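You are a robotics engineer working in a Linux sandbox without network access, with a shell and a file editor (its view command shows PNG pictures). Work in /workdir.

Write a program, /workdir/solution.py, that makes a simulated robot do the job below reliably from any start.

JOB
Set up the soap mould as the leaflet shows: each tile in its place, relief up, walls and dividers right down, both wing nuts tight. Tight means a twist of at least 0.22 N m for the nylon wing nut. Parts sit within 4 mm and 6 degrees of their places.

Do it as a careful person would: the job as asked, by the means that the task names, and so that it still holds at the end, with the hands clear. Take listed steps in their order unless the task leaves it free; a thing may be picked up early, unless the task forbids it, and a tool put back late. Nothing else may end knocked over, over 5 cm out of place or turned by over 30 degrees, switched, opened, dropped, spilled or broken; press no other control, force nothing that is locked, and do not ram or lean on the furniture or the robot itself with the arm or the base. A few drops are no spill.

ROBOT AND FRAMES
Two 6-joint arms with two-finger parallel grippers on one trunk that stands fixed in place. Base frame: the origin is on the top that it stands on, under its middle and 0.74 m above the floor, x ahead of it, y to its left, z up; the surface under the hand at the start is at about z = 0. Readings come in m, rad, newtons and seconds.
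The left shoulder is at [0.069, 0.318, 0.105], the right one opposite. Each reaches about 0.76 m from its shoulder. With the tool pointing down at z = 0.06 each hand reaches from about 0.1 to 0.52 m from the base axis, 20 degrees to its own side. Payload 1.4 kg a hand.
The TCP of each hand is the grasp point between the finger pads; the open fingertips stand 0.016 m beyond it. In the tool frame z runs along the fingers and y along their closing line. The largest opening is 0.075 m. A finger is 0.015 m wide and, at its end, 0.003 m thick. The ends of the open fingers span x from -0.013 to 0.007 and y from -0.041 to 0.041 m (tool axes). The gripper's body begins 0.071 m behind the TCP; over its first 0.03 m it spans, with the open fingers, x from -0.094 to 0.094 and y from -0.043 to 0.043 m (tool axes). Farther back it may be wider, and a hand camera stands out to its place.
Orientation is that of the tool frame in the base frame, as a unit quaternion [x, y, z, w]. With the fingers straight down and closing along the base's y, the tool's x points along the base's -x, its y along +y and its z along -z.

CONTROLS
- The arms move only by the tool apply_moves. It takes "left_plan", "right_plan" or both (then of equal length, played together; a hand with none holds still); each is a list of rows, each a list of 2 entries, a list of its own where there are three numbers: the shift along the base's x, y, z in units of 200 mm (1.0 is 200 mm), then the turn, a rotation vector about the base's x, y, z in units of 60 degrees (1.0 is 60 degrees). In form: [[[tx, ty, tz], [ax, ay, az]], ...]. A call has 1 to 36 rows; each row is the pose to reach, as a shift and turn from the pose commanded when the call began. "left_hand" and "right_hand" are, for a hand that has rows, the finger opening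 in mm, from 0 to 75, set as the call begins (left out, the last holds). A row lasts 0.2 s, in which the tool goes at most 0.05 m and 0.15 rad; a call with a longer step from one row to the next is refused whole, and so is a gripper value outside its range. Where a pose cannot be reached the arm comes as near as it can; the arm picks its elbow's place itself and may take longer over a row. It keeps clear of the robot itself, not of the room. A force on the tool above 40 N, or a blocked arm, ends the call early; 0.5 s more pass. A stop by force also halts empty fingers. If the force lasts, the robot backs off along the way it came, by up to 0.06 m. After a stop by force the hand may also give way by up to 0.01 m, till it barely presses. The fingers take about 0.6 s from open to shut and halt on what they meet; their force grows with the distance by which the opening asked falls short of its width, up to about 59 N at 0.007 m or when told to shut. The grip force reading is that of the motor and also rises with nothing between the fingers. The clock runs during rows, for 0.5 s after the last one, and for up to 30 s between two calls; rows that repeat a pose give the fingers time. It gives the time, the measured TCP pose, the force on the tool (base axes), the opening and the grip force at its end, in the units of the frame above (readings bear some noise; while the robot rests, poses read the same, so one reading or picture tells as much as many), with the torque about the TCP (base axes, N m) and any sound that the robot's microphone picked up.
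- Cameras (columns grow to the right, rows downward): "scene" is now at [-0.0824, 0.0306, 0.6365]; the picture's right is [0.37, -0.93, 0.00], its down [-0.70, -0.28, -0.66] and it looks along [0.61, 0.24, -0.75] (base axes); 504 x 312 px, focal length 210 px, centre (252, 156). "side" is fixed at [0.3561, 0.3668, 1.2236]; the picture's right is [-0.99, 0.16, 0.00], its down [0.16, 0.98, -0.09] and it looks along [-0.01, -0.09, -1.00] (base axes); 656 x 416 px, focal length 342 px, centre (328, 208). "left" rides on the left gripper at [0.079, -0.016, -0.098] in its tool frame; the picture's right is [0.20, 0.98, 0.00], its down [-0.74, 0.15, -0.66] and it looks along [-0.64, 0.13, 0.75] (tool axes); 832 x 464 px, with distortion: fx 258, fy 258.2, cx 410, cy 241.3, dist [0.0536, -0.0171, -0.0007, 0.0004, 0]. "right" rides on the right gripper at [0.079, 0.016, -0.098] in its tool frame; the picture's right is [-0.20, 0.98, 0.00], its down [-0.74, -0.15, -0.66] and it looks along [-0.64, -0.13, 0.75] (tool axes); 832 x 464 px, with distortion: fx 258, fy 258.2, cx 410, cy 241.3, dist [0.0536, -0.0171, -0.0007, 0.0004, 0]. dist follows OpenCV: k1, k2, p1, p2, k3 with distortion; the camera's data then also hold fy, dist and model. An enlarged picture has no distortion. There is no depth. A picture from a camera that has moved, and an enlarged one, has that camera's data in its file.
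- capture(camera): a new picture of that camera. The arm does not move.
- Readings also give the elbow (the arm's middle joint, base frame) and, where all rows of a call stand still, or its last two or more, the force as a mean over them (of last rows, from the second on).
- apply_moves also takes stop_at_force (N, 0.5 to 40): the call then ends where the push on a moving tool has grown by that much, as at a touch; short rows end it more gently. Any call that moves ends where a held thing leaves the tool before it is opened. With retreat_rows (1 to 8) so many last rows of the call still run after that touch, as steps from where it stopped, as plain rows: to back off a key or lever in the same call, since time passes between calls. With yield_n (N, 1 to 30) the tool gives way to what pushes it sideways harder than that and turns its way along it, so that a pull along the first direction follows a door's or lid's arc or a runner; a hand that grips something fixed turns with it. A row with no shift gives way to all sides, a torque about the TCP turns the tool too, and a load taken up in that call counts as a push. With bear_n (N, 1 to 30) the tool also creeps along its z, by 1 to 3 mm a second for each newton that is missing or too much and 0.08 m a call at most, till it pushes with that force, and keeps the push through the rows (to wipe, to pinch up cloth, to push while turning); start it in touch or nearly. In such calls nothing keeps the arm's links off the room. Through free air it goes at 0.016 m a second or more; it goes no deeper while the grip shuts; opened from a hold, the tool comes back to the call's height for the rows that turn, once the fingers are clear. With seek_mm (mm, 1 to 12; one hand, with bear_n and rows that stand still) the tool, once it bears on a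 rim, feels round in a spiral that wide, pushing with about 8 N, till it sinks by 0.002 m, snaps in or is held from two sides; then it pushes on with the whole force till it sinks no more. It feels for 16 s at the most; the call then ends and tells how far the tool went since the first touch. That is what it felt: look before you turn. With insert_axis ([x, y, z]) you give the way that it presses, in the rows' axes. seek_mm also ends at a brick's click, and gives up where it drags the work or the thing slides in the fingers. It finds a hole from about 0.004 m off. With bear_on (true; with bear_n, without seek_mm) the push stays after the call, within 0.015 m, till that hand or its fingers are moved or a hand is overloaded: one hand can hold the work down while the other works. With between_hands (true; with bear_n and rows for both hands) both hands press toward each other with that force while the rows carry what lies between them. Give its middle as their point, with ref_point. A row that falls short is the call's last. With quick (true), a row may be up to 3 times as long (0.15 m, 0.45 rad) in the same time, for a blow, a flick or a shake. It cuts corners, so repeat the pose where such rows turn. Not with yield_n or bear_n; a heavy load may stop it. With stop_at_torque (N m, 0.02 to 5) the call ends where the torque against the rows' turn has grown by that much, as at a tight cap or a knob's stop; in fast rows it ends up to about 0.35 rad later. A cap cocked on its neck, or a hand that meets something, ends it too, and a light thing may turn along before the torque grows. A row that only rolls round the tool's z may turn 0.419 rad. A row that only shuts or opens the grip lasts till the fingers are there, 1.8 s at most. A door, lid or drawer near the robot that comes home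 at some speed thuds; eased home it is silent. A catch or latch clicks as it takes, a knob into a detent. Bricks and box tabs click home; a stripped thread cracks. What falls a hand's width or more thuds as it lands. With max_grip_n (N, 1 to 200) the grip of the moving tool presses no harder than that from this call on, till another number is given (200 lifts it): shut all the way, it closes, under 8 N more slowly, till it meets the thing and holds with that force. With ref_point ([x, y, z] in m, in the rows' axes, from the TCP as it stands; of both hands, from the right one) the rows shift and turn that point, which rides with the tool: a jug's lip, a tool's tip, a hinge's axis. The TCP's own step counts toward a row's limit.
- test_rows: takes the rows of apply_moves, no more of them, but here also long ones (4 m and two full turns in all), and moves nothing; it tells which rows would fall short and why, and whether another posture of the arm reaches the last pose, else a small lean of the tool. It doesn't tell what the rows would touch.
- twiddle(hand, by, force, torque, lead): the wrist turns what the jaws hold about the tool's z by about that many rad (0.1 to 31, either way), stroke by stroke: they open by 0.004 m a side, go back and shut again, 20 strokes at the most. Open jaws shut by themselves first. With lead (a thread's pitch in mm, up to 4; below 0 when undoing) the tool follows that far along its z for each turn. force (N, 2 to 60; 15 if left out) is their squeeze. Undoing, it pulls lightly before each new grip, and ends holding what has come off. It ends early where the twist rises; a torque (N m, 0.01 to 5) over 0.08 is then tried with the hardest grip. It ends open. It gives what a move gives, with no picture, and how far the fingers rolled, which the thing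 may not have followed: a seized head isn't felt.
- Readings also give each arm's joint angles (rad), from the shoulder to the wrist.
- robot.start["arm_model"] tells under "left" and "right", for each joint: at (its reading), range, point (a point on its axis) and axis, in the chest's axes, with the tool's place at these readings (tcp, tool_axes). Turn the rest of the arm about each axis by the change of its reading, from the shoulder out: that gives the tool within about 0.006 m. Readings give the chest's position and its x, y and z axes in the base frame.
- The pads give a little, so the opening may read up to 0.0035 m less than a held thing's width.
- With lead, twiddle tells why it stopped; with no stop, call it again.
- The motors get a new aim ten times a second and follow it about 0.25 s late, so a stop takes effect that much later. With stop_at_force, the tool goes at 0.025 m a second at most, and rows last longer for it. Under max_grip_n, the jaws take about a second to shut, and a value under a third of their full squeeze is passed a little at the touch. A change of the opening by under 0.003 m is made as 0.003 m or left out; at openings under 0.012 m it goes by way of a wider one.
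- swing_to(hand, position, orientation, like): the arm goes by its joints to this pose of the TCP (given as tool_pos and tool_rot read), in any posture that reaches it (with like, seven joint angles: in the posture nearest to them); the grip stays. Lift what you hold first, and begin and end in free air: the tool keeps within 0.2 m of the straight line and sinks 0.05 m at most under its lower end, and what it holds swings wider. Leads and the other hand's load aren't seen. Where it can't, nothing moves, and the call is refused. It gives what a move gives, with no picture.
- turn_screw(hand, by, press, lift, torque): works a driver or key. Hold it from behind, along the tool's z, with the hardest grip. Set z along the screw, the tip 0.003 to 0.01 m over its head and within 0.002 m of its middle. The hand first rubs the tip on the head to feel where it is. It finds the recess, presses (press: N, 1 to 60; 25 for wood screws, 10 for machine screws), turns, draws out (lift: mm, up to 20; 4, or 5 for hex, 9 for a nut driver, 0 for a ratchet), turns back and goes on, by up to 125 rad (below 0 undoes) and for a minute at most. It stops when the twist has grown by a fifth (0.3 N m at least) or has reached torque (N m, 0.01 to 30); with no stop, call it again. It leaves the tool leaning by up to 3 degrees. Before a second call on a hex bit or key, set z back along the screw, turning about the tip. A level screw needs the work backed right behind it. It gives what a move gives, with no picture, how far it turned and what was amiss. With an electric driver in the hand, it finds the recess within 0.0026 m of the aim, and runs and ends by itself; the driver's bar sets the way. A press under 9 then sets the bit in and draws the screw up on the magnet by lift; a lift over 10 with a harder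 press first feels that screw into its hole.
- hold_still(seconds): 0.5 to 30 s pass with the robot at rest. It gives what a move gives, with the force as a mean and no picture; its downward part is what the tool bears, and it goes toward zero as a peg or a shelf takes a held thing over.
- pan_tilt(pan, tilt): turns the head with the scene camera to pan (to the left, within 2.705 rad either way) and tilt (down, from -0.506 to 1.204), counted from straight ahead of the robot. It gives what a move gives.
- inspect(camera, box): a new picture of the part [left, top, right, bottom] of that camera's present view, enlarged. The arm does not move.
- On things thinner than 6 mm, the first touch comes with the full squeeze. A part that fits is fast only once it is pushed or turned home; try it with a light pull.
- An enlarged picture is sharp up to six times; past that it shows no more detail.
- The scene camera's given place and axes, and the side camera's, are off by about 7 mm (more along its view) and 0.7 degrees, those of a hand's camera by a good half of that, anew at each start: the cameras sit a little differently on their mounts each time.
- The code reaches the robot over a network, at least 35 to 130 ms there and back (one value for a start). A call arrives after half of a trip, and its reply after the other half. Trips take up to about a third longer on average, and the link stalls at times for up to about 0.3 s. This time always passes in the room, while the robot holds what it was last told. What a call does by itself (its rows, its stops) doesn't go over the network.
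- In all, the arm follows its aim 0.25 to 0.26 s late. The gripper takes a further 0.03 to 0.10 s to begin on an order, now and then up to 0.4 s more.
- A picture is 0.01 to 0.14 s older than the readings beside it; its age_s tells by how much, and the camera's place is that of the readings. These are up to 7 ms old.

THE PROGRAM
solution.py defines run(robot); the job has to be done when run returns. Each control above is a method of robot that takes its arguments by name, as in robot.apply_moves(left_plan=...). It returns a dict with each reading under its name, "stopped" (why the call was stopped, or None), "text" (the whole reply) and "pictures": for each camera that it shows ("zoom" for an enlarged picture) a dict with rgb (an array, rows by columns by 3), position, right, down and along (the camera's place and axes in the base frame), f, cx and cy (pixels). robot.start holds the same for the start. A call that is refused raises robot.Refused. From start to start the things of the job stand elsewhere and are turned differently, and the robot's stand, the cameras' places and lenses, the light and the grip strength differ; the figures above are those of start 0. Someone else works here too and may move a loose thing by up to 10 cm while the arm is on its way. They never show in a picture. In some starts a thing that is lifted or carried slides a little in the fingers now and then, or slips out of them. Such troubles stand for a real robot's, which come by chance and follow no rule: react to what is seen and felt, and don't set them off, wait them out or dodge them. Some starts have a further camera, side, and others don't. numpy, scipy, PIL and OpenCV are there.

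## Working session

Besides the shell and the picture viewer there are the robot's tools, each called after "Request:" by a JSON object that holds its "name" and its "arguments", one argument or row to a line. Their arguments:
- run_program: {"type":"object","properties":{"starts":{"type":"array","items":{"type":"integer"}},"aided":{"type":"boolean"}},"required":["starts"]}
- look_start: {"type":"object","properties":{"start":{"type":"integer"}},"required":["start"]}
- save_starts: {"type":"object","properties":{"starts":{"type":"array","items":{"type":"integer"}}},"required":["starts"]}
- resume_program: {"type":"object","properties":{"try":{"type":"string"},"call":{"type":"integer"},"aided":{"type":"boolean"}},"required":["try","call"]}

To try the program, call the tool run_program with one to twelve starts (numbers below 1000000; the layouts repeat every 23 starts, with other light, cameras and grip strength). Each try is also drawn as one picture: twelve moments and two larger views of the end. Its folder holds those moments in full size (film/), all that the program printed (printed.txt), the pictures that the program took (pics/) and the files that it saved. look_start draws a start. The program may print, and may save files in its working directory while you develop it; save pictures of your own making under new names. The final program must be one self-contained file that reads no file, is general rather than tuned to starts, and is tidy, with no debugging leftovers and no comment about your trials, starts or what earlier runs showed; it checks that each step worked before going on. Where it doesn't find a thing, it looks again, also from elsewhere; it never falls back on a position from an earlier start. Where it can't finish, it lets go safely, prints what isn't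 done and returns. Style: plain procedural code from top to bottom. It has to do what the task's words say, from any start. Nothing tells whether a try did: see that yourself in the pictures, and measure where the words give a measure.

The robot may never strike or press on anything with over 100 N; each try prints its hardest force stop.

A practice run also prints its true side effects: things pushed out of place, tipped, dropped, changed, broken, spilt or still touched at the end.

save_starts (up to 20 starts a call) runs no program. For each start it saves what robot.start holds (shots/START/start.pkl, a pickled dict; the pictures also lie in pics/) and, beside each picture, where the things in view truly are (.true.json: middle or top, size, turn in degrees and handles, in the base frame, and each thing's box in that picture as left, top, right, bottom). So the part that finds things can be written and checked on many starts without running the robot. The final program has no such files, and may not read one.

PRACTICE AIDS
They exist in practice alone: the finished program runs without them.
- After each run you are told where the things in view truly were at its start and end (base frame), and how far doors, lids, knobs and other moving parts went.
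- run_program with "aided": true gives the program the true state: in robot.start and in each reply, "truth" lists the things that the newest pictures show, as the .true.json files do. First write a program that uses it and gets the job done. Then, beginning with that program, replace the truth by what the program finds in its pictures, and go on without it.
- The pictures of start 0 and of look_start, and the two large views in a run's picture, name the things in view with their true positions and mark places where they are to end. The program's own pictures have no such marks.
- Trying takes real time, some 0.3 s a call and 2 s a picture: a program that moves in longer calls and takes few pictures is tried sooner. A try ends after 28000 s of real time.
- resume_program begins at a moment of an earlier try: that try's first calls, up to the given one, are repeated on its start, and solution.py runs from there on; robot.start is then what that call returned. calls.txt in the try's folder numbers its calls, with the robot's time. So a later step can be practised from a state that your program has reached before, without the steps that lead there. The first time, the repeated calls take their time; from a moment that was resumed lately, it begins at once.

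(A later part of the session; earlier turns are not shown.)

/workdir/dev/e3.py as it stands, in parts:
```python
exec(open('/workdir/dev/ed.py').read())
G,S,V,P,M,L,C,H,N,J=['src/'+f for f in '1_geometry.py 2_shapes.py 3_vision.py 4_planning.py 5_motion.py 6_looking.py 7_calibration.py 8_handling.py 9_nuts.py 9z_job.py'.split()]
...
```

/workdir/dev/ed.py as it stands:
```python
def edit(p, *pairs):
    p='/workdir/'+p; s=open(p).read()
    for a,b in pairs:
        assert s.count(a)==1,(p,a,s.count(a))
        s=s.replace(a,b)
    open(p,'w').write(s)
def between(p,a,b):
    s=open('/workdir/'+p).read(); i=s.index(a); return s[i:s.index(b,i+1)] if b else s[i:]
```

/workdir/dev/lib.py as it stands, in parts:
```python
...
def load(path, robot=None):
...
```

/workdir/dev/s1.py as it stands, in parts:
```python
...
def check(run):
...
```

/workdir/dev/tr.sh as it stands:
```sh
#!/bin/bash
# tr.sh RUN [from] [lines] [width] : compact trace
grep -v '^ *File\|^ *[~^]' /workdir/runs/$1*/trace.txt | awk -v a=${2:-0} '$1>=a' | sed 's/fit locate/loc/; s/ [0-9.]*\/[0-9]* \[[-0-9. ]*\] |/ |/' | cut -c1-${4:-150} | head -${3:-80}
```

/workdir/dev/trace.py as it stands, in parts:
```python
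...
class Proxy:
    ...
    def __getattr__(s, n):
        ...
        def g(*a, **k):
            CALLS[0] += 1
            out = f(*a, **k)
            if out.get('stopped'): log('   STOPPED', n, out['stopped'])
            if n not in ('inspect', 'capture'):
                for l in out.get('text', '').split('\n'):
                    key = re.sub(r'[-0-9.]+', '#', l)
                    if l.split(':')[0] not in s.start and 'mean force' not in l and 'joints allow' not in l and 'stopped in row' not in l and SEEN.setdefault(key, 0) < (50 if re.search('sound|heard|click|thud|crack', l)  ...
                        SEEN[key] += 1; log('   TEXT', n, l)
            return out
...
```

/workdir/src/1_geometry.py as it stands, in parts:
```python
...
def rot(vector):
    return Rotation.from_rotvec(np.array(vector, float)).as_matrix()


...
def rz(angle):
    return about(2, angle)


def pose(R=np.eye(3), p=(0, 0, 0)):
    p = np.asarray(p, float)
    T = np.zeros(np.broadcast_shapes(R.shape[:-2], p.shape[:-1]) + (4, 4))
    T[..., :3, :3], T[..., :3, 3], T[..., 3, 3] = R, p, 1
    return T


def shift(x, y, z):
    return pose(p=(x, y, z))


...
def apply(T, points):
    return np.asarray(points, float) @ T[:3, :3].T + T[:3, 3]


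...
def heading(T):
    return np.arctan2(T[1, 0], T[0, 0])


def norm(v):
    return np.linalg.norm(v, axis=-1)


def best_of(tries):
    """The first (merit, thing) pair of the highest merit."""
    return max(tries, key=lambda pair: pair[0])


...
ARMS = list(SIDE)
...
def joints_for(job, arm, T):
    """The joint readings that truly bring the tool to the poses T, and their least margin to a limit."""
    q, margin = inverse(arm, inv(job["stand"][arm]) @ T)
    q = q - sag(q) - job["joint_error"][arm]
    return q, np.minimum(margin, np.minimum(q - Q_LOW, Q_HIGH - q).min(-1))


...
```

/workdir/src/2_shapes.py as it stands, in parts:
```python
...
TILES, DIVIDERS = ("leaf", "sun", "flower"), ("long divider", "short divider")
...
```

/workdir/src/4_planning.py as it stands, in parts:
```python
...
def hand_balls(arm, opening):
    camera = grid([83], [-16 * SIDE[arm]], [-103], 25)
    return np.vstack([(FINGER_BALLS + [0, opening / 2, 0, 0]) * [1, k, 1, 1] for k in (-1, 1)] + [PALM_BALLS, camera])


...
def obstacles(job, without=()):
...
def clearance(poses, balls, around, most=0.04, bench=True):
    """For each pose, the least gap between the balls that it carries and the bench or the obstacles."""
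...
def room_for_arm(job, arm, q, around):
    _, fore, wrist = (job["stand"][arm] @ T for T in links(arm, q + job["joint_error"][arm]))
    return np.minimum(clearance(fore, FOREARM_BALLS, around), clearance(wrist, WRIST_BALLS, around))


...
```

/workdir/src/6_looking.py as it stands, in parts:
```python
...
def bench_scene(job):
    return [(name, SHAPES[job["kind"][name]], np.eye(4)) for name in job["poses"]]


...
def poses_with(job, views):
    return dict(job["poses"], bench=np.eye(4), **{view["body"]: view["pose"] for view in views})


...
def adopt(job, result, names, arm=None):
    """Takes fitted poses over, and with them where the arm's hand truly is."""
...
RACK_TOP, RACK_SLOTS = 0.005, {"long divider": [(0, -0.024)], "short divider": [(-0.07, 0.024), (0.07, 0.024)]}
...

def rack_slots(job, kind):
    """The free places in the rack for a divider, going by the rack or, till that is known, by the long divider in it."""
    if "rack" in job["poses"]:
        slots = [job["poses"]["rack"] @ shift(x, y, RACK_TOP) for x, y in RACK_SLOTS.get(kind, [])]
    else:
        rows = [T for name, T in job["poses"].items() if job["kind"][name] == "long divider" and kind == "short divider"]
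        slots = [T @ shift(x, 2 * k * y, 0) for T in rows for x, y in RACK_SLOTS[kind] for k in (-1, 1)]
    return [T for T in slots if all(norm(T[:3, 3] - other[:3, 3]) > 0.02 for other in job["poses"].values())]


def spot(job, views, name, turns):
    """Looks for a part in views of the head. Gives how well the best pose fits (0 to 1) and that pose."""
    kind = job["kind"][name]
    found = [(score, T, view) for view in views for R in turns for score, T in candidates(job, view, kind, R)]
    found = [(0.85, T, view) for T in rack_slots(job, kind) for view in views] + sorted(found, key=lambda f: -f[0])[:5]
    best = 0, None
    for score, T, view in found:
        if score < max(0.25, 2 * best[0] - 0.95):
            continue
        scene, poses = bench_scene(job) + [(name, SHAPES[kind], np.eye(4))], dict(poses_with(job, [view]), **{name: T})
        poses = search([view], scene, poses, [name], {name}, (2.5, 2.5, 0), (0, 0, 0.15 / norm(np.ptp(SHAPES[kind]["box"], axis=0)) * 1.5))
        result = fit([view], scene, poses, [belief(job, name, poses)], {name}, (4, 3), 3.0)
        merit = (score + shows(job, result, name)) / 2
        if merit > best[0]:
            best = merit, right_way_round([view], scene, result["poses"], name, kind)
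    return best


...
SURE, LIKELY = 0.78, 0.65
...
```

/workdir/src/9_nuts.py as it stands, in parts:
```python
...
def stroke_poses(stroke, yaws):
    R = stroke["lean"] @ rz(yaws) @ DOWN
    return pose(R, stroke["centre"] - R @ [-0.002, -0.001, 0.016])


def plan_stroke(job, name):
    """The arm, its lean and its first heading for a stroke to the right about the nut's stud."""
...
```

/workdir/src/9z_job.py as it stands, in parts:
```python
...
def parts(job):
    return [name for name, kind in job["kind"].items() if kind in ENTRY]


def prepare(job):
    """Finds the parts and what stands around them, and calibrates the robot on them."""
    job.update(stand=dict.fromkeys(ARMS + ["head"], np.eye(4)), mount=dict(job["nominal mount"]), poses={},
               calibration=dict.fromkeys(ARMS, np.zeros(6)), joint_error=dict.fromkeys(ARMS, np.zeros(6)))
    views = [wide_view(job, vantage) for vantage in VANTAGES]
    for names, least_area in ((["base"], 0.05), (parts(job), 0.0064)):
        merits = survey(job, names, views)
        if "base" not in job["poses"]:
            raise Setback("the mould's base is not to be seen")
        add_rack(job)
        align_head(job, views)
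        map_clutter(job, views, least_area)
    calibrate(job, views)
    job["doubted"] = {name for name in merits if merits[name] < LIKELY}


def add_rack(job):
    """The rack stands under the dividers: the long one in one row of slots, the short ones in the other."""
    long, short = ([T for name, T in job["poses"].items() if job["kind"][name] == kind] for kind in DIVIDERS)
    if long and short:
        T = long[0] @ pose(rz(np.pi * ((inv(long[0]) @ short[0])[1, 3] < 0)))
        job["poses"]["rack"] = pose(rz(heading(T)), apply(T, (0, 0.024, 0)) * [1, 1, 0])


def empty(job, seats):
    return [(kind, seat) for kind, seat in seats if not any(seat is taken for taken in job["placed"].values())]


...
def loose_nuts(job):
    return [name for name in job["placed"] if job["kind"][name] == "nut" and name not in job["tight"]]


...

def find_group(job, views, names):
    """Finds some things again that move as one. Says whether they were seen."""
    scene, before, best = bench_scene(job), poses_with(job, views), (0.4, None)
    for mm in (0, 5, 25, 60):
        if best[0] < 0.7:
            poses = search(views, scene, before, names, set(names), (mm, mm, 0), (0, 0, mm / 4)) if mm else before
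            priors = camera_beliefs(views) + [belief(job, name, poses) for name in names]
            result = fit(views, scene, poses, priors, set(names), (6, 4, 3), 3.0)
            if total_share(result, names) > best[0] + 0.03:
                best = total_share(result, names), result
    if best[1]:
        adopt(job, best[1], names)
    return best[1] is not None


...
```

```bash
cd /workdir; cat src/3_vision*
```

```text
# ---------------------------------------------------------------- fitting shapes to pictures

OPPONENT = np.array([[0.33, 0.33, 0.33], [2.5, -2.5, 0.0], [0.0, 2.0, -2.0]], np.float32)


def opponent(rgb):
    """Brightness, red against green and green against blue, on a log scale."""
    return np.log(rgb + 10).astype(np.float32) @ OPPONENT.T


def camera_pose(picture):
    R = np.array([picture["right"], picture["down"], picture["along"]]).T
    return pose(Rotation.from_matrix(R).as_matrix(), picture["position"])


def make_view(picture, body, mount):
    """A picture whose camera sits at mount on the named body."""
    return {"rgb": cv2.GaussianBlur(picture["rgb"].astype(np.float32), (0, 0), 0.6), "f": picture["f"],
            "centre": np.array([picture["cx"], picture["cy"]]) - 0.5, "size": np.array(picture["rgb"].shape[1::-1]),
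            "body": body, "mount": mount, "reported": camera_pose(picture)}


def project(view, points):
    return view["centre"] + view["f"] * points[..., :2] / np.maximum(points[..., 2:], 1e-3)


def rays_of(view, camera, uv):
    return np.c_[(uv - view["centre"]) / view["f"], np.ones(len(uv))] @ camera[:3, :3].T


def sample(image, uv):
    flat = uv.reshape(-1, 2).astype(np.float32)
    padded = np.vstack([flat, np.zeros((1024 - len(flat) % 1024, 2), np.float32)]).reshape(-1, 1024, 2)
    out = cv2.remap(image, padded, None, cv2.INTER_LINEAR, borderMode=cv2.BORDER_REPLICATE)
    return out.reshape(-1, *image.shape[2:])[:len(flat)].reshape(uv.shape[:-1] + image.shape[2:])


def cast(origin, rays, placed):
    """The first hit of each ray: its depth, material and surface normal. placed holds (name, shape, pose)."""
    depth = np.where(rays[:, 2] < -1e-6, -origin[2] / np.minimum(rays[:, 2], -1e-6), 9.0)
    material = np.where(depth < 2, MATERIALS.index("table"), MATERIALS.index("room"))
    normal = np.tile([0.0, 0.0, 1.0], (len(rays), 1))
    depth = depth * 1.1 + 0.01
    for _, solid, T in placed:
        o, d = (origin - T[:3, 3]) @ T[:3, :3], rays @ T[:3, :3] + 1e-12
        a, b = (solid["box"][0] - 1e-4 - o) / d, (solid["box"][1] + 1e-4 - o) / d
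        near = np.nonzero(np.maximum(np.minimum(a, b).max(1), 0) < np.maximum(a, b).min(1))[0]
        for faces, m in zip(solid["planes"], solid["material"] if len(near) else []):
            slope = faces[:, :3] @ d[near].T + 1e-15
            t = -(faces[:, :3] @ o + faces[:, 3])[:, None] / slope
            t_in = np.where(slope < 0, t, -9)
            enter = t_in.max(0)
            hit = (enter < np.where(slope > 0, t, 9).min(0)) & (enter > 0) & (enter < depth[near])
            k = near[hit]
            depth[k], material[k], normal[k] = enter[hit], m, faces[t_in[:, hit].argmax(0), :3] @ T[:3, :3].T
    return depth, material, normal


def visible_edges(view, scene, poses, wanted, spacing):
    """Edge points of the wanted bodies that show in a view, each with the colour step expected across it.

    scene holds (name of a body, shape, the shape's pose on that body)."""
    camera, scene = poses[view["body"]] @ view["mount"], scene + view.get("only here", [])
    placed = [(name, solid, poses[name] @ local) for name, solid, local in scene]
    found = [np.zeros((0, 9))]
    for k, (name, solid, T) in enumerate(placed):
        if name in wanted and set(solid["material"]) != {MATERIALS.index("unknown")}:
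            M = inv(camera) @ T
            points = apply(M, solid["points"])
            uv = project(view, points)
            step = project(view, points + solid["tangents"] @ M[:3, :3].T) - uv
            length = norm(step) + 1e-9
            keep = np.nonzero((points[:, 2] > 0.02) & (uv > 4).all(1) & (uv < view["size"] - 5).all(1))[0]
            keep = keep[np.diff(np.floor(np.cumsum(length[keep]) / spacing), prepend=0) > 0]
            found.append(np.c_[np.full(len(keep), k), apply(scene[k][2], solid["points"][keep]), uv[keep],
                               step[keep, ::-1] * [1, -1] / length[keep, None], points[keep, 2]])
    found = np.vstack(found)
    found = found[cast(camera[:3, 3], rays_of(view, camera, found[:, 4:6]), placed)[0] > found[:, 8] - 0.0008]
    uv, across, n = found[:, 4:6], found[:, 6:8], len(found)
    depth, material, normal = cast(camera[:3, 3], rays_of(view, camera, np.vstack([uv - across, uv + across])), placed)
    up = normal[:, 2]
    colour = opponent(ALBEDO[material] * (0.52 + 0.48 * up * np.abs(up).clip(0.5) * np.where(up > 0, 1, 0.4))[:, None])
    change, known = colour[n:] - colour[:n], material != MATERIALS.index("unknown")
    black = material == MATERIALS.index("black")
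    keep = (norm(change) > 0.2) & known[:n] & known[n:] & ~(black[:n] & black[n:])
    keep &= np.minimum(depth[:n], depth[n:]) > found[:, 8] - 0.012
    found = found[keep]
    return {"body": np.array([scene[int(k)][0] for k in found[:, 0]], str), "point": found[:, 1:4],
            "uv": found[:, 4:6], "across": found[:, 6:8], "change": change[keep]}


def by_shade_alone(edges):
    """Which edges part two faces of much the same hue, so that it depends on the light how they show."""
    return norm(edges["change"][:, 1:]) < 0.35


def edge_candidates(view, edges, reach):
    """Up to three places along each edge's normal where the picture changes in the expected way, and how well."""
    t = np.arange(-int(reach) - 3, int(reach) + 4)
    across = edges["across"]
    line = edges["uv"][:, None] + t[None, :, None] * across[:, None]
    profile = sum(sample(view["rgb"], line + k * (across[:, None, ::-1] * [1, -1])) for k in (-1.5, 0, 1.5)) / 3
    colour = opponent(profile)
    step = colour[:, 4:] - colour[:, :-4] + colour[:, 3:-1] - colour[:, 1:-3]
    size = norm(edges["change"])[:, None]
    agree = np.einsum("ntc,nc->nt", step, edges["change"] / size)
    quality = np.clip(agree / 1.8 / np.minimum(size, 0.9), 0, 1) * np.clip(1.5 * agree / (norm(step) + 1e-6), 0, 1)
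    quality = np.maximum(quality, by_shade_alone(edges)[:, None] * np.clip(norm(step) - 0.15, 0, 0.25))
    slope = norm(profile[:, 3:-1] - profile[:, 1:-3])
    a, b, c = slope[:, :-2], slope[:, 1:-1], slope[:, 2:]
    quality = np.where((b >= a) & (b > c) & (b > 4) & (quality[:, 1:-1] > 0.12), quality[:, 1:-1], 0)
    at = t[3:-3] + 0.5 * (a - c) / np.minimum(a - 2 * b + c, -1e-6) + (edges["uv"] * across).sum(1, keepdims=True)
    best = np.argsort(-quality, axis=1)[:, :3]
    return np.take_along_axis(at, best, 1), np.take_along_axis(quality, best, 1)


def edge_points(edges, poses):
    world = np.zeros_like(edges["point"])
    for name in set(edges["body"]):
        k = edges["body"] == name
        world[k] = apply(poses[name], edges["point"][k])
    return world


def edge_residuals(view, edges, poses, free, width):
    """Each edge point's gap (pixels) to its best candidate, its weight, and how the free bodies change the gap."""
    camera = poses[view["body"]] @ view["mount"]
    world, across = edge_points(edges, poses), edges["across"]
    points = apply(inv(camera), world)
    gaps = (project(view, points) * across).sum(1, keepdims=True) - edges["at"]
    merit = edges["quality"] * np.clip(1 - (gaps / width) ** 2, 0, 1) ** 2
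    best = merit.argmax(1)[:, None]
    push = view["f"] / points[:, 2:] * np.c_[across, -(across * points[:, :2]).sum(1) / points[:, 2]] @ camera[:3, :3].T
    J = np.zeros((len(gaps), 6 * len(free)))
    for i, name in enumerate(free):
        sign = (edges["body"] == name) - float(view["body"] == name)
        k = np.nonzero(sign)[0]
        J[k, 6 * i:6 * i + 6] = sign[k, None] * np.c_[push[k], np.cross(world[k] - poses[name][:3, 3], push[k])]
    return np.take_along_axis(gaps, best, 1)[:, 0], np.take_along_axis(merit, best, 1)[:, 0], J


def prior(body, parent, nominal, mm, degrees, frame=None):
    """Says that a body lies at nominal on its parent, give or take a shift and a turn in a frame on that parent."""
    sigma = np.r_[np.broadcast_to(mm, 3) / 1000, np.radians(np.broadcast_to(degrees, 3))]
    return {"body": body, "parent": parent, "nominal": nominal, "sigma": sigma, "frame": pose(p=nominal[:3, 3]) if frame is None else frame}


def lever(arm_of_lever):
    """Takes a shift and turn to the shift and turn of a point that lies so far off."""
    L = np.eye(6)
    L[:3, 3:] = np.cross(arm_of_lever, np.eye(3))
    return L


def prior_terms(priors, poses, free):
    H, g = 1e-6 * np.eye(6 * len(free)), np.zeros(6 * len(free))
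    for p in priors:
        T, P = poses[p["body"]], poses[p["parent"]] if p["parent"] else np.eye(4)
        frame = P @ p["frame"]
        A = np.kron(np.eye(2), frame[:3, :3].T) / p["sigma"][:, None] @ lever(frame[:3, 3] - (P @ p["nominal"])[:3, 3])
        J = np.zeros((6, 6 * len(free)))
        J[:, 6 * free.index(p["body"]):][:, :6] = A
        if p["parent"] in free:
            J[:, 6 * free.index(p["parent"]):][:, :6] = -A @ lever(T[:3, 3] - P[:3, 3])
        H += J.T @ J
        g += J.T @ A @ offset(T, P @ p["nominal"])
    return H, g


def fit(views, scene, poses, priors, wanted, reaches=(8, 4, 3), spacing=5.0):
    """Moves the bodies that have a prior till the wanted edges meet the pictures' edges.

    Gives the poses, each wanted body's share of edge points found and their number, and each moved body's covariance."""
    poses, free = dict(poses), [p["body"] for p in priors]
    for reach in reaches:
        seen = [(view, visible_edges(view, scene, poses, wanted, spacing)) for view in views]
        seen = [(view, edges) for view, edges in seen if len(edges["uv"])]
        for view, edges in seen:
            edges["at"], edges["quality"] = edge_candidates(view, edges, reach)
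        for width in np.linspace(1.6, 0.6, 4) * reach:
            H, g = prior_terms(priors, poses, free)
            for view, edges in seen:
                gap, weight, J = edge_residuals(view, edges, poses, free, width)
                weight = weight / max(width / 2.5, 1) ** 2
                H += J.T @ (J * weight[:, None])
                g += J.T @ (gap * weight)
            for name, d in zip(free, -np.linalg.solve(H, g).reshape(-1, 6)):
                poses[name] = nudged(poses[name], d)
    tally = {name: np.zeros(3) for name in wanted}
    for view, edges in seen:
        gap, weight, _ = edge_residuals(view, edges, poses, [], 2.5)
        worth = np.where(by_shade_alone(edges), 1, 2.5)
        for name, good, value in zip(edges["body"], (weight > 0.1) & (np.abs(gap) < 1.3), worth):
            tally[name] += good * value, value, 1
    covariance = np.linalg.inv(H)
    return {"poses": poses, "share": {name: found / (expected + 4) for name, (found, expected, _) in tally.items()},
            "count": {name: int(count) for name, (_, _, count) in tally.items()},
            "covariance": {name: covariance[6 * i:6 * i + 6, 6 * i:6 * i + 6] for i, name in enumerate(free)}}


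def gradient_maps(view, blur):
    if blur not in view.setdefault("maps", {}):
        scale = max(blur / 1.5, 1)
        colour = opponent(cv2.resize(view["rgb"], None, fx=1 / scale, fy=1 / scale, interpolation=cv2.INTER_AREA))
        g = np.stack([cv2.Sobel(colour, cv2.CV_32F, 1, 0), cv2.Sobel(colour, cv2.CV_32F, 0, 1)]) / 4
        g /= np.sqrt((g ** 2).sum((0, 3), keepdims=True) + 0.25 ** 2)
        view["maps"][blur] = [cv2.GaussianBlur(half, (0, 0), min(blur / scale, 1.2)) for half in g], scale
    return view["maps"][blur]


def search(views, scene, poses, moved, wanted, mm, degrees, frame=None):
    """A coarse search: moves some bodies together, by about so much in the given frame, to where the edges fit best."""
    rng = np.random.default_rng(0)
    frame = pose(p=poses[moved[0]][:3, 3]) if frame is None else frame
    axes, centre = frame[:3, :3], frame[:3, 3]
    spread = np.r_[np.broadcast_to(mm, 3) / 1000, np.radians(np.broadcast_to(degrees, 3))]
    seen = []
    for view in views:
        edges = visible_edges(view, scene, poses, wanted, 6.0)
        k = np.nonzero(np.isin(edges["body"], moved) != (view["body"] in moved))[0]
        k = rng.permutation(k)[:260 // len(views)]
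        if len(k):
            way = edges["change"][k] / norm(edges["change"][k])[:, None]
            seen.append((view, edge_points(edges, poses)[k] - centre, edges["across"][k], way))
    if not seen:
        return dict(poses)

    def places(d, view, points):
        R, moves = rot(d[:, 3:] @ axes.T), d[:, None, :3] @ axes.T
        camera = poses[view["body"]] @ view["mount"]
        points = (points - moves) @ R if view["body"] in moved else points @ R.transpose(0, 2, 1) + moves
        return project(view, (points + centre - camera[:3, 3]) @ camera[:3, :3])

    d = np.vstack([np.zeros(6), rng.normal(size=(1200, 6)) * spread])
    stray = max(np.median(norm(places(d[:50], view, points) - places(d[:1], view, points))) for view, points, _, _ in seen)
    for blur in [b for b in (12, 8, 5, 3) if b < stray / 2.2] + [2, 1.5]:
        score = -0.004 * ((d / (spread + 1e-9)) ** 2).sum(1) * sum(len(points) for _, points, _, _ in seen)
        for view, points, across, way in seen:
            (gx, gy), scale = gradient_maps(view, blur)
            uv = places(d, view, points)
            at = (uv + 0.5) / scale - 0.5
            answer = ((sample(gx, at) * across[:, :1] + sample(gy, at) * across[:, 1:]) * way).sum(2)
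            score += (np.maximum(answer, -0.05) * ((uv > 0) & (uv < view["size"])).all(2)).sum(1)
        best = d[np.argsort(-score)[:20]]
        step = spread * min(0.45, blur / stray) * rng.uniform(0.3, 1.3, (600, 1))
        d = np.vstack([best, np.repeat(best, 30, 0) + rng.normal(size=(600, 6)) * step])
    M = pose(p=axes @ best[0, :3]) @ turned(np.eye(4), rot(axes @ best[0, 3:]), centre)
    return {name: M @ T if name in moved else T for name, T in poses.items()}
```

```bash
cd /workdir; cat dev/s1.py; cat dev/s_all.sh; cat dev/ed.py; cat dev/lib.py | head -60
```

```text
exec(open('/workdir/dev/lib.py').read())
class Done(Exception): pass
class Fake:
    Refused=KeyError
    def __init__(s,run):
        s.run=run; n=int(run.split('start')[1]); s.start=pickle.load(open(f'/workdir/shots/{n%23}/start.pkl','rb'))
        for cam in ('scene','left','right'):
            f=f'/workdir/runs/{run}/pics/000_{cam}'
            if os.path.exists(f+'.json'): s.start['pictures'][cam]=dict(json.load(open(f+'.json')),rgb=np.array(Image.open(f+'.png').convert('RGB')))
        s.ns=[int(l.split()[0]) for l in open(f'/workdir/runs/{run}/calls.txt') if 'inspect' in l][:16]; s.t=0
    def pan_tilt(s,pan,tilt): s.t+=1; return {'head pan, tilt':[pan,tilt],'time':s.t}
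    def inspect(s,**k): return {'pictures':{'zoom':pic(s.run,s.ns.pop(0))}}
def travel(job,arm,q,jaws=None):
    job['out'].add(arm); T=forward(arm,q); job['command'][arm]=q
    job['now'][arm+'_tool_pos']=T[:3,3]; job['now'][arm+'_tool_rot']=Rotation.from_matrix(T[:3,:3]).as_quat()
def calibrate(job,views): job['views']=views
_survey=survey; M={}
def survey(job,names,views): o=_survey(job,names,views); M.update(o); return o
def check(run):
    t=time.time(); job=begin(Fake(run)); M.clear(); prepare(job)
    truth=truth_of(int(run.split('start')[1])); bad=[]
    for n in parts(job)+['base']:
        k=job['kind'][n]
        if n not in job['poses']: bad.append(n+' MISSING')
        elif k!='nut':
            d=min(norm((apply(job['poses'][n],middle(k))-T[:3,3])[:2]) for kk,T in truth if kk==k)
            if d>0.025: bad.append(f"{n} WRONG {(job['poses'][n][:3,3]*1e3).astype(int)} {M[n]:.2f}")
    print(run,f"{time.time()-t:.0f}s",'div',np.array([M[n] for n in M if 'divider' in n]),'least',[f"{n} {M[n]:.2f}" for n in sorted(M,key=M.get)[:2]],(np.array([job['walls'][1][2][1], job['walls'][0][3][1]])*1e3).astype(int),bad,flush=True)
    return job
if __name__=='__main__':
    for run in sys.argv[1:]: check(run)
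cd /workdir
(python dev/s1.py 045_start97 044_start88 044_start69 044_start70 044_start72 044_start76 044_start81 045_start101 045_start52 > /tmp/a.txt 2>&1 &) ; python dev/s1.py 045_start54 045_start94 045_start96 034_start51 034_start55 034_start56 034_start57 034_start60 013_start25 2>&1 | tail -12; sleep 20; cat /tmp/a.txt
def edit(p, *pairs):
    p='/workdir/'+p; s=open(p).read()
    for a,b in pairs:
        assert s.count(a)==1,(p,a,s.count(a))
        s=s.replace(a,b)
    open(p,'w').write(s)
def between(p,a,b):
    s=open('/workdir/'+p).read(); i=s.index(a); return s[i:s.index(b,i+1)] if b else s[i:]
import pickle,time,json,sys,glob,os
from PIL import Image
for f in sorted(glob.glob('/workdir/src/[0-9]*.py')): exec(compile(open(f).read(),f,'exec'))
np.set_printoptions(precision=2,suppress=True,linewidth=200)
NAME={'mould base':'base','side wall':'wall','end block':'block','long divider':'long divider','short divider':'short divider','clamp cleat':'cleat','sun tile':'sun','leaf tile':'leaf','flower tile':'flower'}
LAY=json.load(open('/workdir/dev/layouts.json'))
def truth_of(s): return [(NAME[t['name']],pose(rz(np.radians(t['yaw'])),t['centre'][:2]+[t['foot_top_z'][0]])) for t in LAY[str(s%23)]]
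def sheet(ims,cols,out='/workdir/dev/a.png',scale=1):
    h=max(i.shape[0] for i in ims);w=max(i.shape[1] for i in ims)
    M=np.zeros((h*((len(ims)+cols-1)//cols),w*cols,3),np.uint8)
    for k,i in enumerate(ims): M[(k//cols)*h:,(k%cols)*w:][:i.shape[0],:i.shape[1]]=i
    Image.fromarray(cv2.resize(M,None,fx=scale,fy=scale,interpolation=cv2.INTER_AREA)).save(out)
def diff(A,B): d=offset(A,B); return np.r_[d[:3]*1e3,np.degrees(d[3:])]
def stitched(q): return dict(q[0],rgb=np.vstack([np.hstack([q[0]['rgb'],q[1]['rgb']]),np.hstack([q[2]['rgb'],q[3]['rgb']])]))

def load(path, robot=None):
    job = pickle.load(open(path, 'rb')); job['robot'] = robot; job.setdefault('doubted', set()); job.setdefault('tight', set())
    seats = [s for step in STEPS for _, s in step]
    job['placed'] = {n: seats[i] for n, i in job['placed'].items()}
    if 'racks' in job:
        L = [T for k, T in job['racks'] if k == 'long divider'][0]; Sh = [T for k, T in job.pop('racks') if k != 'long divider'][0]
        job['kind']['rack'] = 'rack'; job['poses']['rack'] = pose(rz(heading(L)), apply(L, (0, 0.024 * np.sign((inv(L) @ Sh)[1, 3]), 0)) * [1, 1, 0])
        job.update({'failed': {}, 'setbacks': 0, 'last seen': {}, 'bench colour': {'head': job['bench colour']}, 'doubted': set()})
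    return job

def pic(run,n):
    calls=[int(l.split()[0]) for l in open(f'/workdir/runs/{run}/calls.txt') if 'inspect' in l]
    files=sorted(glob.glob(f'/workdir/runs/{run}/pics/*_zoom.json'),key=lambda f:int(os.path.basename(f).split('_')[0]))
    f=files[calls.index(n)-len(calls)]; j=json.load(open(f)); j['rgb']=np.array(Image.open(f[:-4]+'png').convert('RGB')); return j
```

```bash
cd /workdir; cp -r src dev/src_045b; python - <<'E'
exec(open('/workdir/dev/ed.py').read())
edit('src/9z_job.py',
 ('        add_rack(job)\n','        merits.update(find_rack(job, views))\n'),
 (between('src/9z_job.py','def add_rack','def empty'),'''def find_rack(job, views):
    """Fits the rack and its dividers as one, taking what looked like the long divider for either row. Gives their merits."""
    names = ["rack"] + [name for name in parts(job) if job["kind"][name] in DIVIDERS]
    slots = [np.eye(4)] + [shift(x, y, RACK_TOP) for kind in DIVIDERS for x, y in RACK_SLOTS[kind]]
    row, tries = job["poses"].get(names[1]), [(0.5, None)]
    for turn, y in [] if row is None else [(turn, y) for turn in (0, np.pi) for y in (-0.024, 0.024)]:
        rack = pose(rz(heading(row) + turn), apply(row, (0, y, 0)) * [1, 1, 0])
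        trial = dict(job, poses=dict(job["poses"], **{name: rack @ slot for name, slot in zip(names, slots)}))
        tries.append((find_group(trial, views, names, (0, 5)), trial["poses"]))
    poses = best_of(tries)[1]
    job["poses"].update(poses or {})
    return dict.fromkeys(names if poses else [], SURE)


'''),
 ('''def find_group(job, views, names):
    """Finds some things again that move as one. Says whether they were seen."""
    scene, before, best = bench_scene(job), poses_with(job, views), (0.4, None)
    for mm in (0, 5, 25, 60):''','''def find_group(job, views, names, spreads=(0, 5, 25, 60)):
    """Finds some things again that move as one. Gives how well they show, or 0 if they are not found."""
    scene, before, best = bench_scene(job), poses_with(job, views), (0.4, None)
    for mm in spreads:'''),
 ('''    if best[1]:
        adopt(job, best[1], names)
    return best[1] is not None
''','''    if best[1] is None:
        return 0
    adopt(job, best[1], names)
    return best[0]
'''))
edit('src/6_looking.py',(between('src/6_looking.py','def rack_slots','def spot('),'''def rack_slots(job, kind):
    """The free places in the rack for a part."""
    slots = [job["poses"]["rack"] @ shift(x, y, RACK_TOP) for x, y in RACK_SLOTS.get(kind, []) if "rack" in job["poses"]]
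    return [T for T in slots if all(norm(T[:3, 3] - other[:3, 3]) > 0.02 for other in job["poses"].values())]


'''))
edit('dev/s1.py',('def check(run):',"_fg=find_group; FG=[]\ndef find_group(*a): o=_fg(*a); FG.append(o); return o\ndef check(run):\n    FG.clear()"),("'div',np.array([M[n] for n in M if 'divider' in n])","'div',np.array([M[n] for n in M if 'divider' in n]),np.array(FG)"))
E
bash dev/s_all.sh
```

```text
045_start54 35s div [0.81 0.91 0.84] [0.5  0.94 0.5  0.88] least ['long divider 1 0.81', 'short divider 2 0.84'] [ 580 -719] []
045_start94 32s div [0.8  0.84 0.83] [0.86 0.54 0.94 0.51] least ['long divider 1 0.80', 'short divider 2 0.83'] [ 648 -671] []
045_start96 40s div [0.79 0.74 0.74] [0.76 0.52 0.89 0.51] least ['nut 2 0.60', 'short divider 2 0.74'] [ 672 -655] []
034_start51 33s div [0.8  0.76 0.67] [0.64 0.81 0.7  0.73] least ['short divider 2 0.67', 'short divider 1 0.76'] [ 892 -435] []
034_start55 40s div [0.78 0.77 0.77] [0.51 0.93 0.51 0.83] least ['short divider 2 0.77', 'short divider 1 0.77'] [ 688 -639] []
034_start56 37s div [0.76 0.86 0.8 ] [0.58 0.89 0.65 0.77] least ['long divider 1 0.76', 'nut 1 0.78'] [ 784 -539] []
034_start57 33s div [0.87 0.82 0.84] [0.93 0.   0.84 0.45] least ['block 2 0.81', 'short divider 1 0.82'] [ 684 -639] []
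034_start60 30s div [0.82 0.89 0.88] [0.5  0.93 0.53 0.81] least ['wall 2 0.81', 'long divider 1 0.82'] [ 684 -639] []
013_start25 30s div [0.8  0.88 0.82] [0.79 0.47 0.91 0.51] least ['block 2 0.79', 'long divider 1 0.80'] [ 648 -679] []
045_start97 39s div [0.73 0.75 0.67] [0.74 0.65 0.81 0.63] least ['short divider 2 0.67', 'long divider 1 0.73'] [ 888 -439] []
044_start88 37s div [0.8  0.74 0.65] [0.52 0.81 0.54 0.76] least ['short divider 2 0.65', 'short divider 1 0.74'] [ 888 -439] []
044_start69 36s div [0.79 0.83 0.74] [0.62 0.89 0.64 0.72] least ['nut 2 0.64', 'short divider 2 0.74'] [ 904 -423] []
044_start70 35s div [0.77 0.85 0.8 ] [0.5  0.92 0.53 0.82] least ['long divider 1 0.77', 'short divider 2 0.80'] [ 688 -644] []
044_start72 36s div [0.86 0.84 0.75] [0.56 0.82 0.62 0.69] least ['short divider 2 0.75', 'cleat 2 0.77'] [ 888 -439] []
044_start76 40s div [0.76 0.76 0.73] [0.76 0.48 0.88 0.  ] least ['short divider 2 0.73', 'short divider 1 0.76'] [ 680 -652] []
044_start81 34s div [0.76 0.86 0.83] [0.44 0.9  0.48 0.79] least ['long divider 1 0.76', 'nut 2 0.82'] [ 692 -631] []
045_start101 43s div [0.82 0.75 0.73] [0.51 0.93 0.51 0.85] least ['block 2 0.66', 'short divider 2 0.73'] [ 684 -639] []
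045_start52 23s div [0.8  0.84 0.79] [0.5  0.9  0.59 0.76] least ['short divider 2 0.79', 'long divider 1 0.80'] [ 688 -639] []
```

```bash
cd /workdir; grep -h -o "TEXT.*" runs/04[45]*/trace.txt | sed 's/[-0-9.]\+/#/g' | sort | uniq -c | sort -rn | cut -c1-420 | head -20; ls runs/045_start52/state*| tail -30 | tr '\n' ' '; bash dev/tr.sh 045_start52 880 60 260
```

```text
      2 TEXT apply_moves left hand out of reach, approached as far as the arm can: row # (row #: the arm would meet the robot's body; short by # m and # rad)
      2 TEXT apply_moves left hand out of reach, approached as far as the arm can: row # (row #: the arm can't take that pose from this posture; short by # m and # rad)
      2 TEXT apply_moves left hand out of reach, approached as far as the arm can: row # (row #: joint # at its end (# is at the shoulder); short by # m and # rad)
runs/045_start52/state_0858.pkl runs/045_start52/state_0875.pkl runs/045_start52/state_0908.pkl runs/045_start52/state_1085.pkl runs/045_start52/state_1096.pkl runs/045_start52/state_1268.pkl runs/045_start52/state_1279.pkl runs/045_start52/state_1451.pkl runs/045_start52/state_1462.pkl runs/045_start52/state_1637.pkl runs/045_start52/state_1648.pkl runs/045_start52/state_1823.pkl runs/045_start52/state_1834.pkl runs/045_start52/state_2007.pkl runs/045_start52/state_2018.pkl runs/045_start52/state_2194.pkl runs/045_start52/state_2205.pkl runs/045_start52/state_2382.pkl runs/045_start52/state_2393.pkl runs/045_start52/state_2575.pkl runs/045_start52/state_2586.pkl runs/045_start52/state_2769.pkl runs/045_start52/state_2780.pkl runs/045_start52/state_2809.pkl runs/045_start52/state_2822.pkl runs/045_start52/state_2860.pkl runs/045_start52/state_2875.pkl runs/045_start52/state_3054.pkl runs/045_start52/state_3065.pkl runs/045_start52/state_3243.pkl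 880 line_up [-0.2 -0.8 0.8 0.1 -0.1 -0.4] F[2 0 0] lag[-1 1 -3]
882 lower [1.2 -1.2 3.9 -0.3 -0.4 0.2] z 18.2 F[-7 5 14] lag[-3 3 -11]
883 set_jaws left 0.0 -> 36.8 58.2 at [280.5 82.6 18.2] F[0 2 6] lag[-7 6 -12]
888 loc x2 left | nut 2 0.93/22 [0. 0. 0.1 -0.3 0.2 4.7] | nut 1 0.67/202 [-1.7 0.2 1.2 0.2 -1.3 0.3]
888 misfit nut [8.5 23.8] [3.3 7.7 23.2 2.1 -1. -0.2]
893 line_up [-0.4 0.1 0.1 0. 0.4 0. ] F[-1 0 2] lag[-1 1 -3]
895 lower [-1. -2.5 6.9 -1.6 0.6 -0.1] z 110.0 F[1 1 5] lag[1 4 -13]
898 loc x1 left | nut 1 0.63/198 [0. -0.1 0. 0.3 0. 0.1]
898 misfit nut [4.4 6.2] [1. -4.2 5.5 -1.6 -1.3 -0.3]
901 line_up [-0.2 -0.1 2. -0.1 0. -0.2] F[-1 0 1] lag[1 1 -5]
902 lower [0. -0.1 2.3 -0.2 0.1 0.1] z 105.4 F[2 0 3] lag[0 1 -7]
905 loc x1 left | nut 1 0.56/197 [0.2 0.1 0.2 -0.1 1.1 -0.1]
905 misfit nut [0.4 0. ] [0.2 -0.1 -0.1 -1.2 0. 0.1]
907 set_jaws left 51.4 -> 51.6 0.1 at [66.9 -28.7 105.3] F[-1 0 -1] lag[0 0 1]
908 ==== next_move t=1377 real=1405 placed=17 428MB
908 plan_stroke left [0. 11.5 0. ] 5
910 fit read_nut x3 nut 1 0.64/125 [-0.2 -0.6 0.6 -2.2 -1.1 0.3]
910 read_nut 6.6 yaw 124 rel -61
912 line_up [0. -0.3 2. 0.2 0.2 -0.3] F[0 -1 0] lag[0 1 -4]
913 TEXT apply_moves left hand out of reach, approached as far as the arm can: row 18 (row 18: the arm would meet the robot's body; short by 0.0 m and 0.087 rad)
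913 turn_nut False 0.03 idle 0.06 left 0.00 grip 1.1 18.8 off [3.9 2. -4.9] F[2 -2 2] lag[-5 -3 -2]
914 set_jaws left 62.0 -> 62.0 0.1 at [65.9 -32.5 99.2] F[1 -2 2] lag[-3 -2 -2]
916 fit read_nut x3 nut 1 0.63/115 [0.2 -0.1 0.6 0.4 -2.1 1.1]
916 read_nut 6.2 yaw 58 rel 14
920 line_up [0.4 0.2 -1.5 0.9 0.2 1.7] F[1 -2 1] lag[-5 -2 1]
921 turn_nut False 0.01 idle 0.03 left 0.00 grip 0.1 18.8 off [-1.4 -2. -3.2] F[1 0 -1] lag[-4 -1 1]
922 set_jaws left 62.0 -> 62.0 0.0 at [61.8 -36.2 100.3] F[0 -1 0] lag[-4 -1 2]
924 fit read_nut x3 nut 1 0.69/113 [0.1 -0.1 0.6 0.3 -1.1 0.5]
924 read_nut 6.1 yaw 57 rel 13
927 line_up [-0.9 -0.8 0.4 0.2 0.1 6.9] F[1 -2 1] lag[-4 -1 1]
928 turn_nut False 0.01 idle 0.02 left 0.00 grip 0.0 19.2 off [0.1 -0.5 -3.9] F[1 -2 0] lag[-4 -2 2]
929 set_jaws left 62.0 -> 62.4 0.1 at [62.3 -33.4 100.8] F[0 -2 0] lag[-3 -3 1]
931 fit read_nut x3 nut 1 0.75/117 [0.2 0. 0.3 0.4 -0.2 -0.4]
931 read_nut 6.0 yaw 56 rel 12
934 line_up [-0.8 0.1 1.3 0.3 -0.6 6.9] F[0 -1 0] lag[-4 -2 0]
935 turn_nut False 0.06 idle 0.03 left 0.00 grip 0.7 18.8 off [1.2 0.7 -4.2] F[-1 -1 0] lag[-5 -3 1]
936 set_jaws left 62.0 -> 62.0 0.1 at [64.2 -33.9 98.9] F[0 -2 0] lag[-5 -3 2]
938 fit read_nut x3 nut 1 0.72/116 [0.2 0. 0.5 0.4 -0.4 -0.2]
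938 read_nut 6.0 yaw 55 rel 11
941 line_up [0.3 -0.1 2.4 0.2 -0.5 7. ] F[1 0 0] lag[-4 -2 -2]
942 turn_nut False 0.02 idle 0.03 left 0.00 grip 0.1 18.4 off [-0.3 -0.4 -4. ] F[0 -3 1] lag[-5 -3 -1]
943 set_jaws left 62.0 -> 62.4 0.0 at [62.8 -34.6 99.6] F[1 1 1] lag[-4 -3 0]
945 fit read_nut x3 nut 1 0.65/110 [0.2 0. 0.5 0.4 0.1 -0.3]
945 read_nut 5.8 yaw 55 rel 11
948 line_up [0.6 0.2 2.1 0.4 -0.6 6.7] F[0 -2 0] lag[-5 -1 -2]
949 turn_nut False 0.04 idle 0.03 left 0.00 grip 0.0 19.2 off [1.2 1.5 -4.2] F[0 -2 2] lag[-6 -4 -1]
950 set_jaws left 62.0 -> 62.0 0.1 at [63.5 -33.4 100. ] F[0 -1 0] lag[-5 -4 -1]
952 fit read_nut x3 nut 1 0.75/111 [0.3 0. 0.1 0.5 0.1 -0.2]
952 read_nut 5.8 yaw 55 rel 11
955 line_up [-0.6 -1. 2.9 0.1 -0.5 6.8] F[0 -1 1] lag[-4 -2 -2]
956 turn_nut False 0.03 idle 0.03 left 0.00 grip 0.1 18.8 off [1.1 1.1 -4.1] F[1 -2 2] lag[-6 -4 -1]
957 set_jaws left 62.0 -> 61.6 0.1 at [63.2 -33.3 99.8] F[1 -1 1] lag[-5 -4 -1]
959 fit read_nut x3 nut 1 0.75/109 [0.3 0. 0. 0.5 0. -0.5]
959 read_nut 5.6 yaw 55 rel 11
963 line_up [-0.7 -0.5 2.6 -0.1 -0.6 1.5] F[1 -1 1] lag[-4 -1 -4]
964 turn_nut False 0.08 idle 0.03 left 0.00 grip 0.0 18.8 off [2.2 2.5 -4.4] F[1 -3 3] lag[-7 -5 -3]
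965 set_jaws left 62.0 -> 62.4 0.0 at [63.1 -33.6 99.4] F[0 -1 0] lag[-5 -3 -3]
967 fit read_nut x3 nut 1 0.71/110 [0.3 -0.1 0.3 0.4 0.2 0.2]
967 read_nut 5.6 yaw 55 rel 10
971 line_up [0.2 -0.3 1.7 -0.2 0. 1.4] F[0 0 0] lag[-5 -2 -2]
```

```bash
cd /workdir; grep -H "out of reach" runs/0[34]*/trace.txt | cut -c1-260; grep -H "Refused\|steps farther" runs/0[34]*/printed.txt | cut -c1-300 | head; grep -c . runs/045_start52/calls.txt; sed -n '912,916p' runs/045_start52/calls.txt | cut -c1-300
```

```text
runs/039_start56/trace.txt:700 TEXT apply_moves left hand out of reach, approached as far as the arm can: row 4 (row 4: joint 4 at its end (1 is at the shoulder); short by 0.014 m and 0.052 rad)
runs/044_start81/trace.txt:913 TEXT apply_moves left hand out of reach, approached as far as the arm can: row 1 (row 1: the arm can't take that pose from this posture; short by 0.0 m and 0.07 rad)
runs/045_start101/trace.txt:1225 TEXT apply_moves left hand out of reach, approached as far as the arm can: row 1 (row 1: the arm can't take that pose from this posture; short by 0.0 m and 0.052 rad)
runs/045_start52/trace.txt:913 TEXT apply_moves left hand out of reach, approached as far as the arm can: row 18 (row 18: the arm would meet the robot's body; short by 0.0 m and 0.087 rad)
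runs/045_start52/trace.txt:2810 TEXT apply_moves left hand out of reach, approached as far as the arm can: row 2 (row 2: joint 6 at its end (1 is at the shoulder); short by 0.001 m and 0.07 rad)
runs/045_start52/trace.txt:2828 TEXT apply_moves left hand out of reach, approached as far as the arm can: row 9 (row 9: the arm would meet the robot's body; short by 0.001 m and 0.122 rad)
runs/045_start52/trace.txt:2856 TEXT apply_moves left hand out of reach, approached as far as the arm can: row 20 (row 20: joint 6 at its end (1 is at the shoulder); short by 0.003 m and 0.07 rad)
runs/045_start52/printed.txt:Setback: row 34 steps farther than a row can; nothing moved
3242
912 1386.6 s apply_moves
913 1390.8 s apply_moves
914 1391.9 s apply_moves
915 1397.9 s apply_moves
916 1398.0 s inspect
```

```bash
cd /workdir; bash dev/tr.sh 044_start81 900 14 220; echo; bash dev/tr.sh 045_start101 1212 14 220; echo;  bash dev/tr.sh 039_start56 692 10 220
```

```text
912 turn_nut True 0.48 idle 0.06 left 1.13 grip 12.4 21.0 off [0.4 -4.3 6.9] F[2 -5 5] lag[-1 3 -4]
913 TEXT apply_moves left hand out of reach, approached as far as the arm can: row 1 (row 1: the arm can't take that pose from this posture; short by 0.0 m and 0.07 rad)
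913 set_jaws left 62.0 -> 61.7 0.2 at [353.7 -8.8 110.7] F[0 0 0] lag[-2 3 -4]
914 fit read_nut x3 nut 1 0.68/119 [-0.5 -0.2 -1.7 0.1 2.7 0.5]
914 read_nut -0.1 yaw 134 rel 44
917 end real=1379

1224 turn_nut True 0.44 idle 0.07 left 0.77 grip 18.9 21.4 off [2.1 -4.7 -1.4] F[1 -4 3] lag[-2 5 -1]
1225 TEXT apply_moves left hand out of reach, approached as far as the arm can: row 1 (row 1: the arm can't take that pose from this posture; short by 0.0 m and 0.052 rad)
1225 set_jaws left 62.0 -> 61.8 0.1 at [337.8 137.5 102.8] F[-1 1 0] lag[-2 4 0]
1226 fit read_nut x3 nut 1 0.73/117 [-0.2 0. -2.3 2. 1.1 0.4]
1226 read_nut -0.1 yaw 133 rel 45
1227 ==== next_move t=2352 real=2210 placed=16 494MB
1227 plan_move nut 2 right g84 bench cost 6.8 [455 -370 7]
1231 fit sight x1 right | nut 2 0.91/111 [0. 0.3 -0.1 -1.7 -0.4 0.3]
1233 line_up [-0.1 0.9 0.4 -0.1 -0.1 0.5] F[0 2 1] lag[-4 0 -7]
1234 lower [-0.4 0.6 8.3 -0.1 -0.1 0.5] z 21.2 F[4 3 8] lag[-4 0 -16]
1235 set_jaws right 0.0 -> 36.8 50.0 at [422.2 -27.8 20.3] F[0 -1 4] lag[-2 2 -15]
1238 line_up [-0.5 0.3 0. 0. 0.1 -0.2] F[2 1 0] lag[-2 0 3]
1242 lower [0.4 -0.2 0.5 0.3 -0.6 0.2] z 19.2 F[-1 1 2] lag[-4 1 -7]
1244 set_jaws right 56.0 -> 55.8 0.0 at [455.8 -353.9 19.9] F[-1 1 0] lag[0 0 0]

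698 resumed dev/state_0698.pkl 242.839717682479
699 plan_stroke left [-2.8 -2.8 0. ] 30
700 TEXT apply_moves left hand out of reach, approached as far as the arm can: row 4 (row 4: joint 4 at its end (1 is at the shoulder); short by 0.014 m and 0.052 rad)
702 fit read_nut x4 left | nut 1 0.25/107 [0.1 0.2 0.7 0.4 -0.4 1.1]
702 read_nut None
704 line_up [0.2 0.3 -1.6 0. 0.1 -0.1] F[2 -2 1] lag[2 1 4]
705 ## start yaw 30 true 30 off [1. 0.6 0.1] tool [-1.2 0. -0.1] F[4 -4 1] lag[1 0 4] tq -0.01 grip 0.1 56.1
707 ## shut yaw 30 true 30 off [10.8 -6.3 1.1] tool [-6.2 -10.9 0.2] F[3 -3 0] lag[-9 7 3] tq 0.01 grip 1.3 19.5
709 ## fwd yaw 0 true 2 off [14.9 -6.3 6.5] tool [-15.3 -7.1 -4.4] F[2 0 0] lag[-13 6 -2] tq 0.08 grip 1.1 19.2
711 ## fwd yaw -30 true -29 off [18.6 -11.9 7.1] tool [-22.9 -1.6 -3.6] F[-1 0 -3] lag[-16 12 -2] tq 0.09 grip 0.2 19.2
```

```bash
cd /workdir; cat > dev/p3.py <<'E'
exec(open('/workdir/dev/lib.py').read())
job=load('runs/045_start52/state_0908.pkl'); name=loose_nuts(job)[0]
st=plan_stroke(job,name); print(st['arm'],np.degrees(st['first']),st['centre'])
yaws=st['first']-np.arange(28)*0.13
tools=stroke_poses(st,yaws); around=obstacles(job,[name]); mast={'blocks':around['blocks'][:3]}
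print((clearance(tools,hand_balls(st['arm'],0.019),mast,bench=False)*1e3).round())
print((room_for_arm(job,st['arm'],joints_for(job,st['arm'],tools)[0],mast)*1e3).round())
print(joints_for(job,st['arm'],tools)[1])
yaws=np.arange(72)*np.pi/36
for arm in ARMS:
  for size in (0,0.14,0.2,0.3):
    out=[]
    for way in range(8):
        s=dict(st,arm=arm,lean=rot(rz(way*np.pi/4)@[size,0,0])); tools=stroke_poses(s,yaws); q,m=joints_for(job,arm,tools)
        room=np.minimum(clearance(tools,hand_balls(arm,0.062),mast,bench=False),room_for_arm(job,arm,q,mast))
        room=np.where(m>0.02,room,-1)
        out.append(np.min([np.roll(room,k) for k in range(41)],0).max()*1e3)
    print(arm,size,np.round(out))
E
python dev/p3.py
```

```text
left 5.0 [ 0.06 -0.03  0.09]
[22. 17. 15. 16. 17. 21. 25. 30. 35. 35. 36. 36. 37. 37. 36. 34. 31. 28. 26. 21. 13. 10. 11. 12. 15. 19. 18. 16.]
[40. 40. 40. 40. 40. 40. 40. 40. 40. 40. 40. 40. 40. 40. 40. 40. 40. 40. 40. 40. 40. 40. 40. 40. 40. 40. 40. 40.]
[0.24 0.23 0.22 0.22 0.21 0.21 0.2  0.2  0.19 0.19 0.18 0.18 0.18 0.18 0.18 0.18 0.19 0.19 0.19 0.2  0.2  0.21 0.21 0.22 0.23 0.23 0.24 0.17]
left 0 [-14. -14. -14. -14. -14. -14. -14. -14.]
left 0.14 [-13.  -2.   3.  -3. -15. -27. -32. -26.]
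left 0.2 [-1000. -1000.    10.     2.   -15.   -33.   -39.   -30.]
left 0.3 [-1000. -1000.    16.    11.   -16.   -43.   -49. -1000.]
right 0 [-15. -15. -15. -15. -15. -15. -15. -15.]
right 0.14 [-13.  -3.   2.  -4. -16. -28. -30. -25.]
right 0.2 [-13.   3.   9.   1. -16. -33. -35. -27.]
right 0.3 [  -10.    11.    15.    10. -1000.   -43.   -43.   -31.]
```

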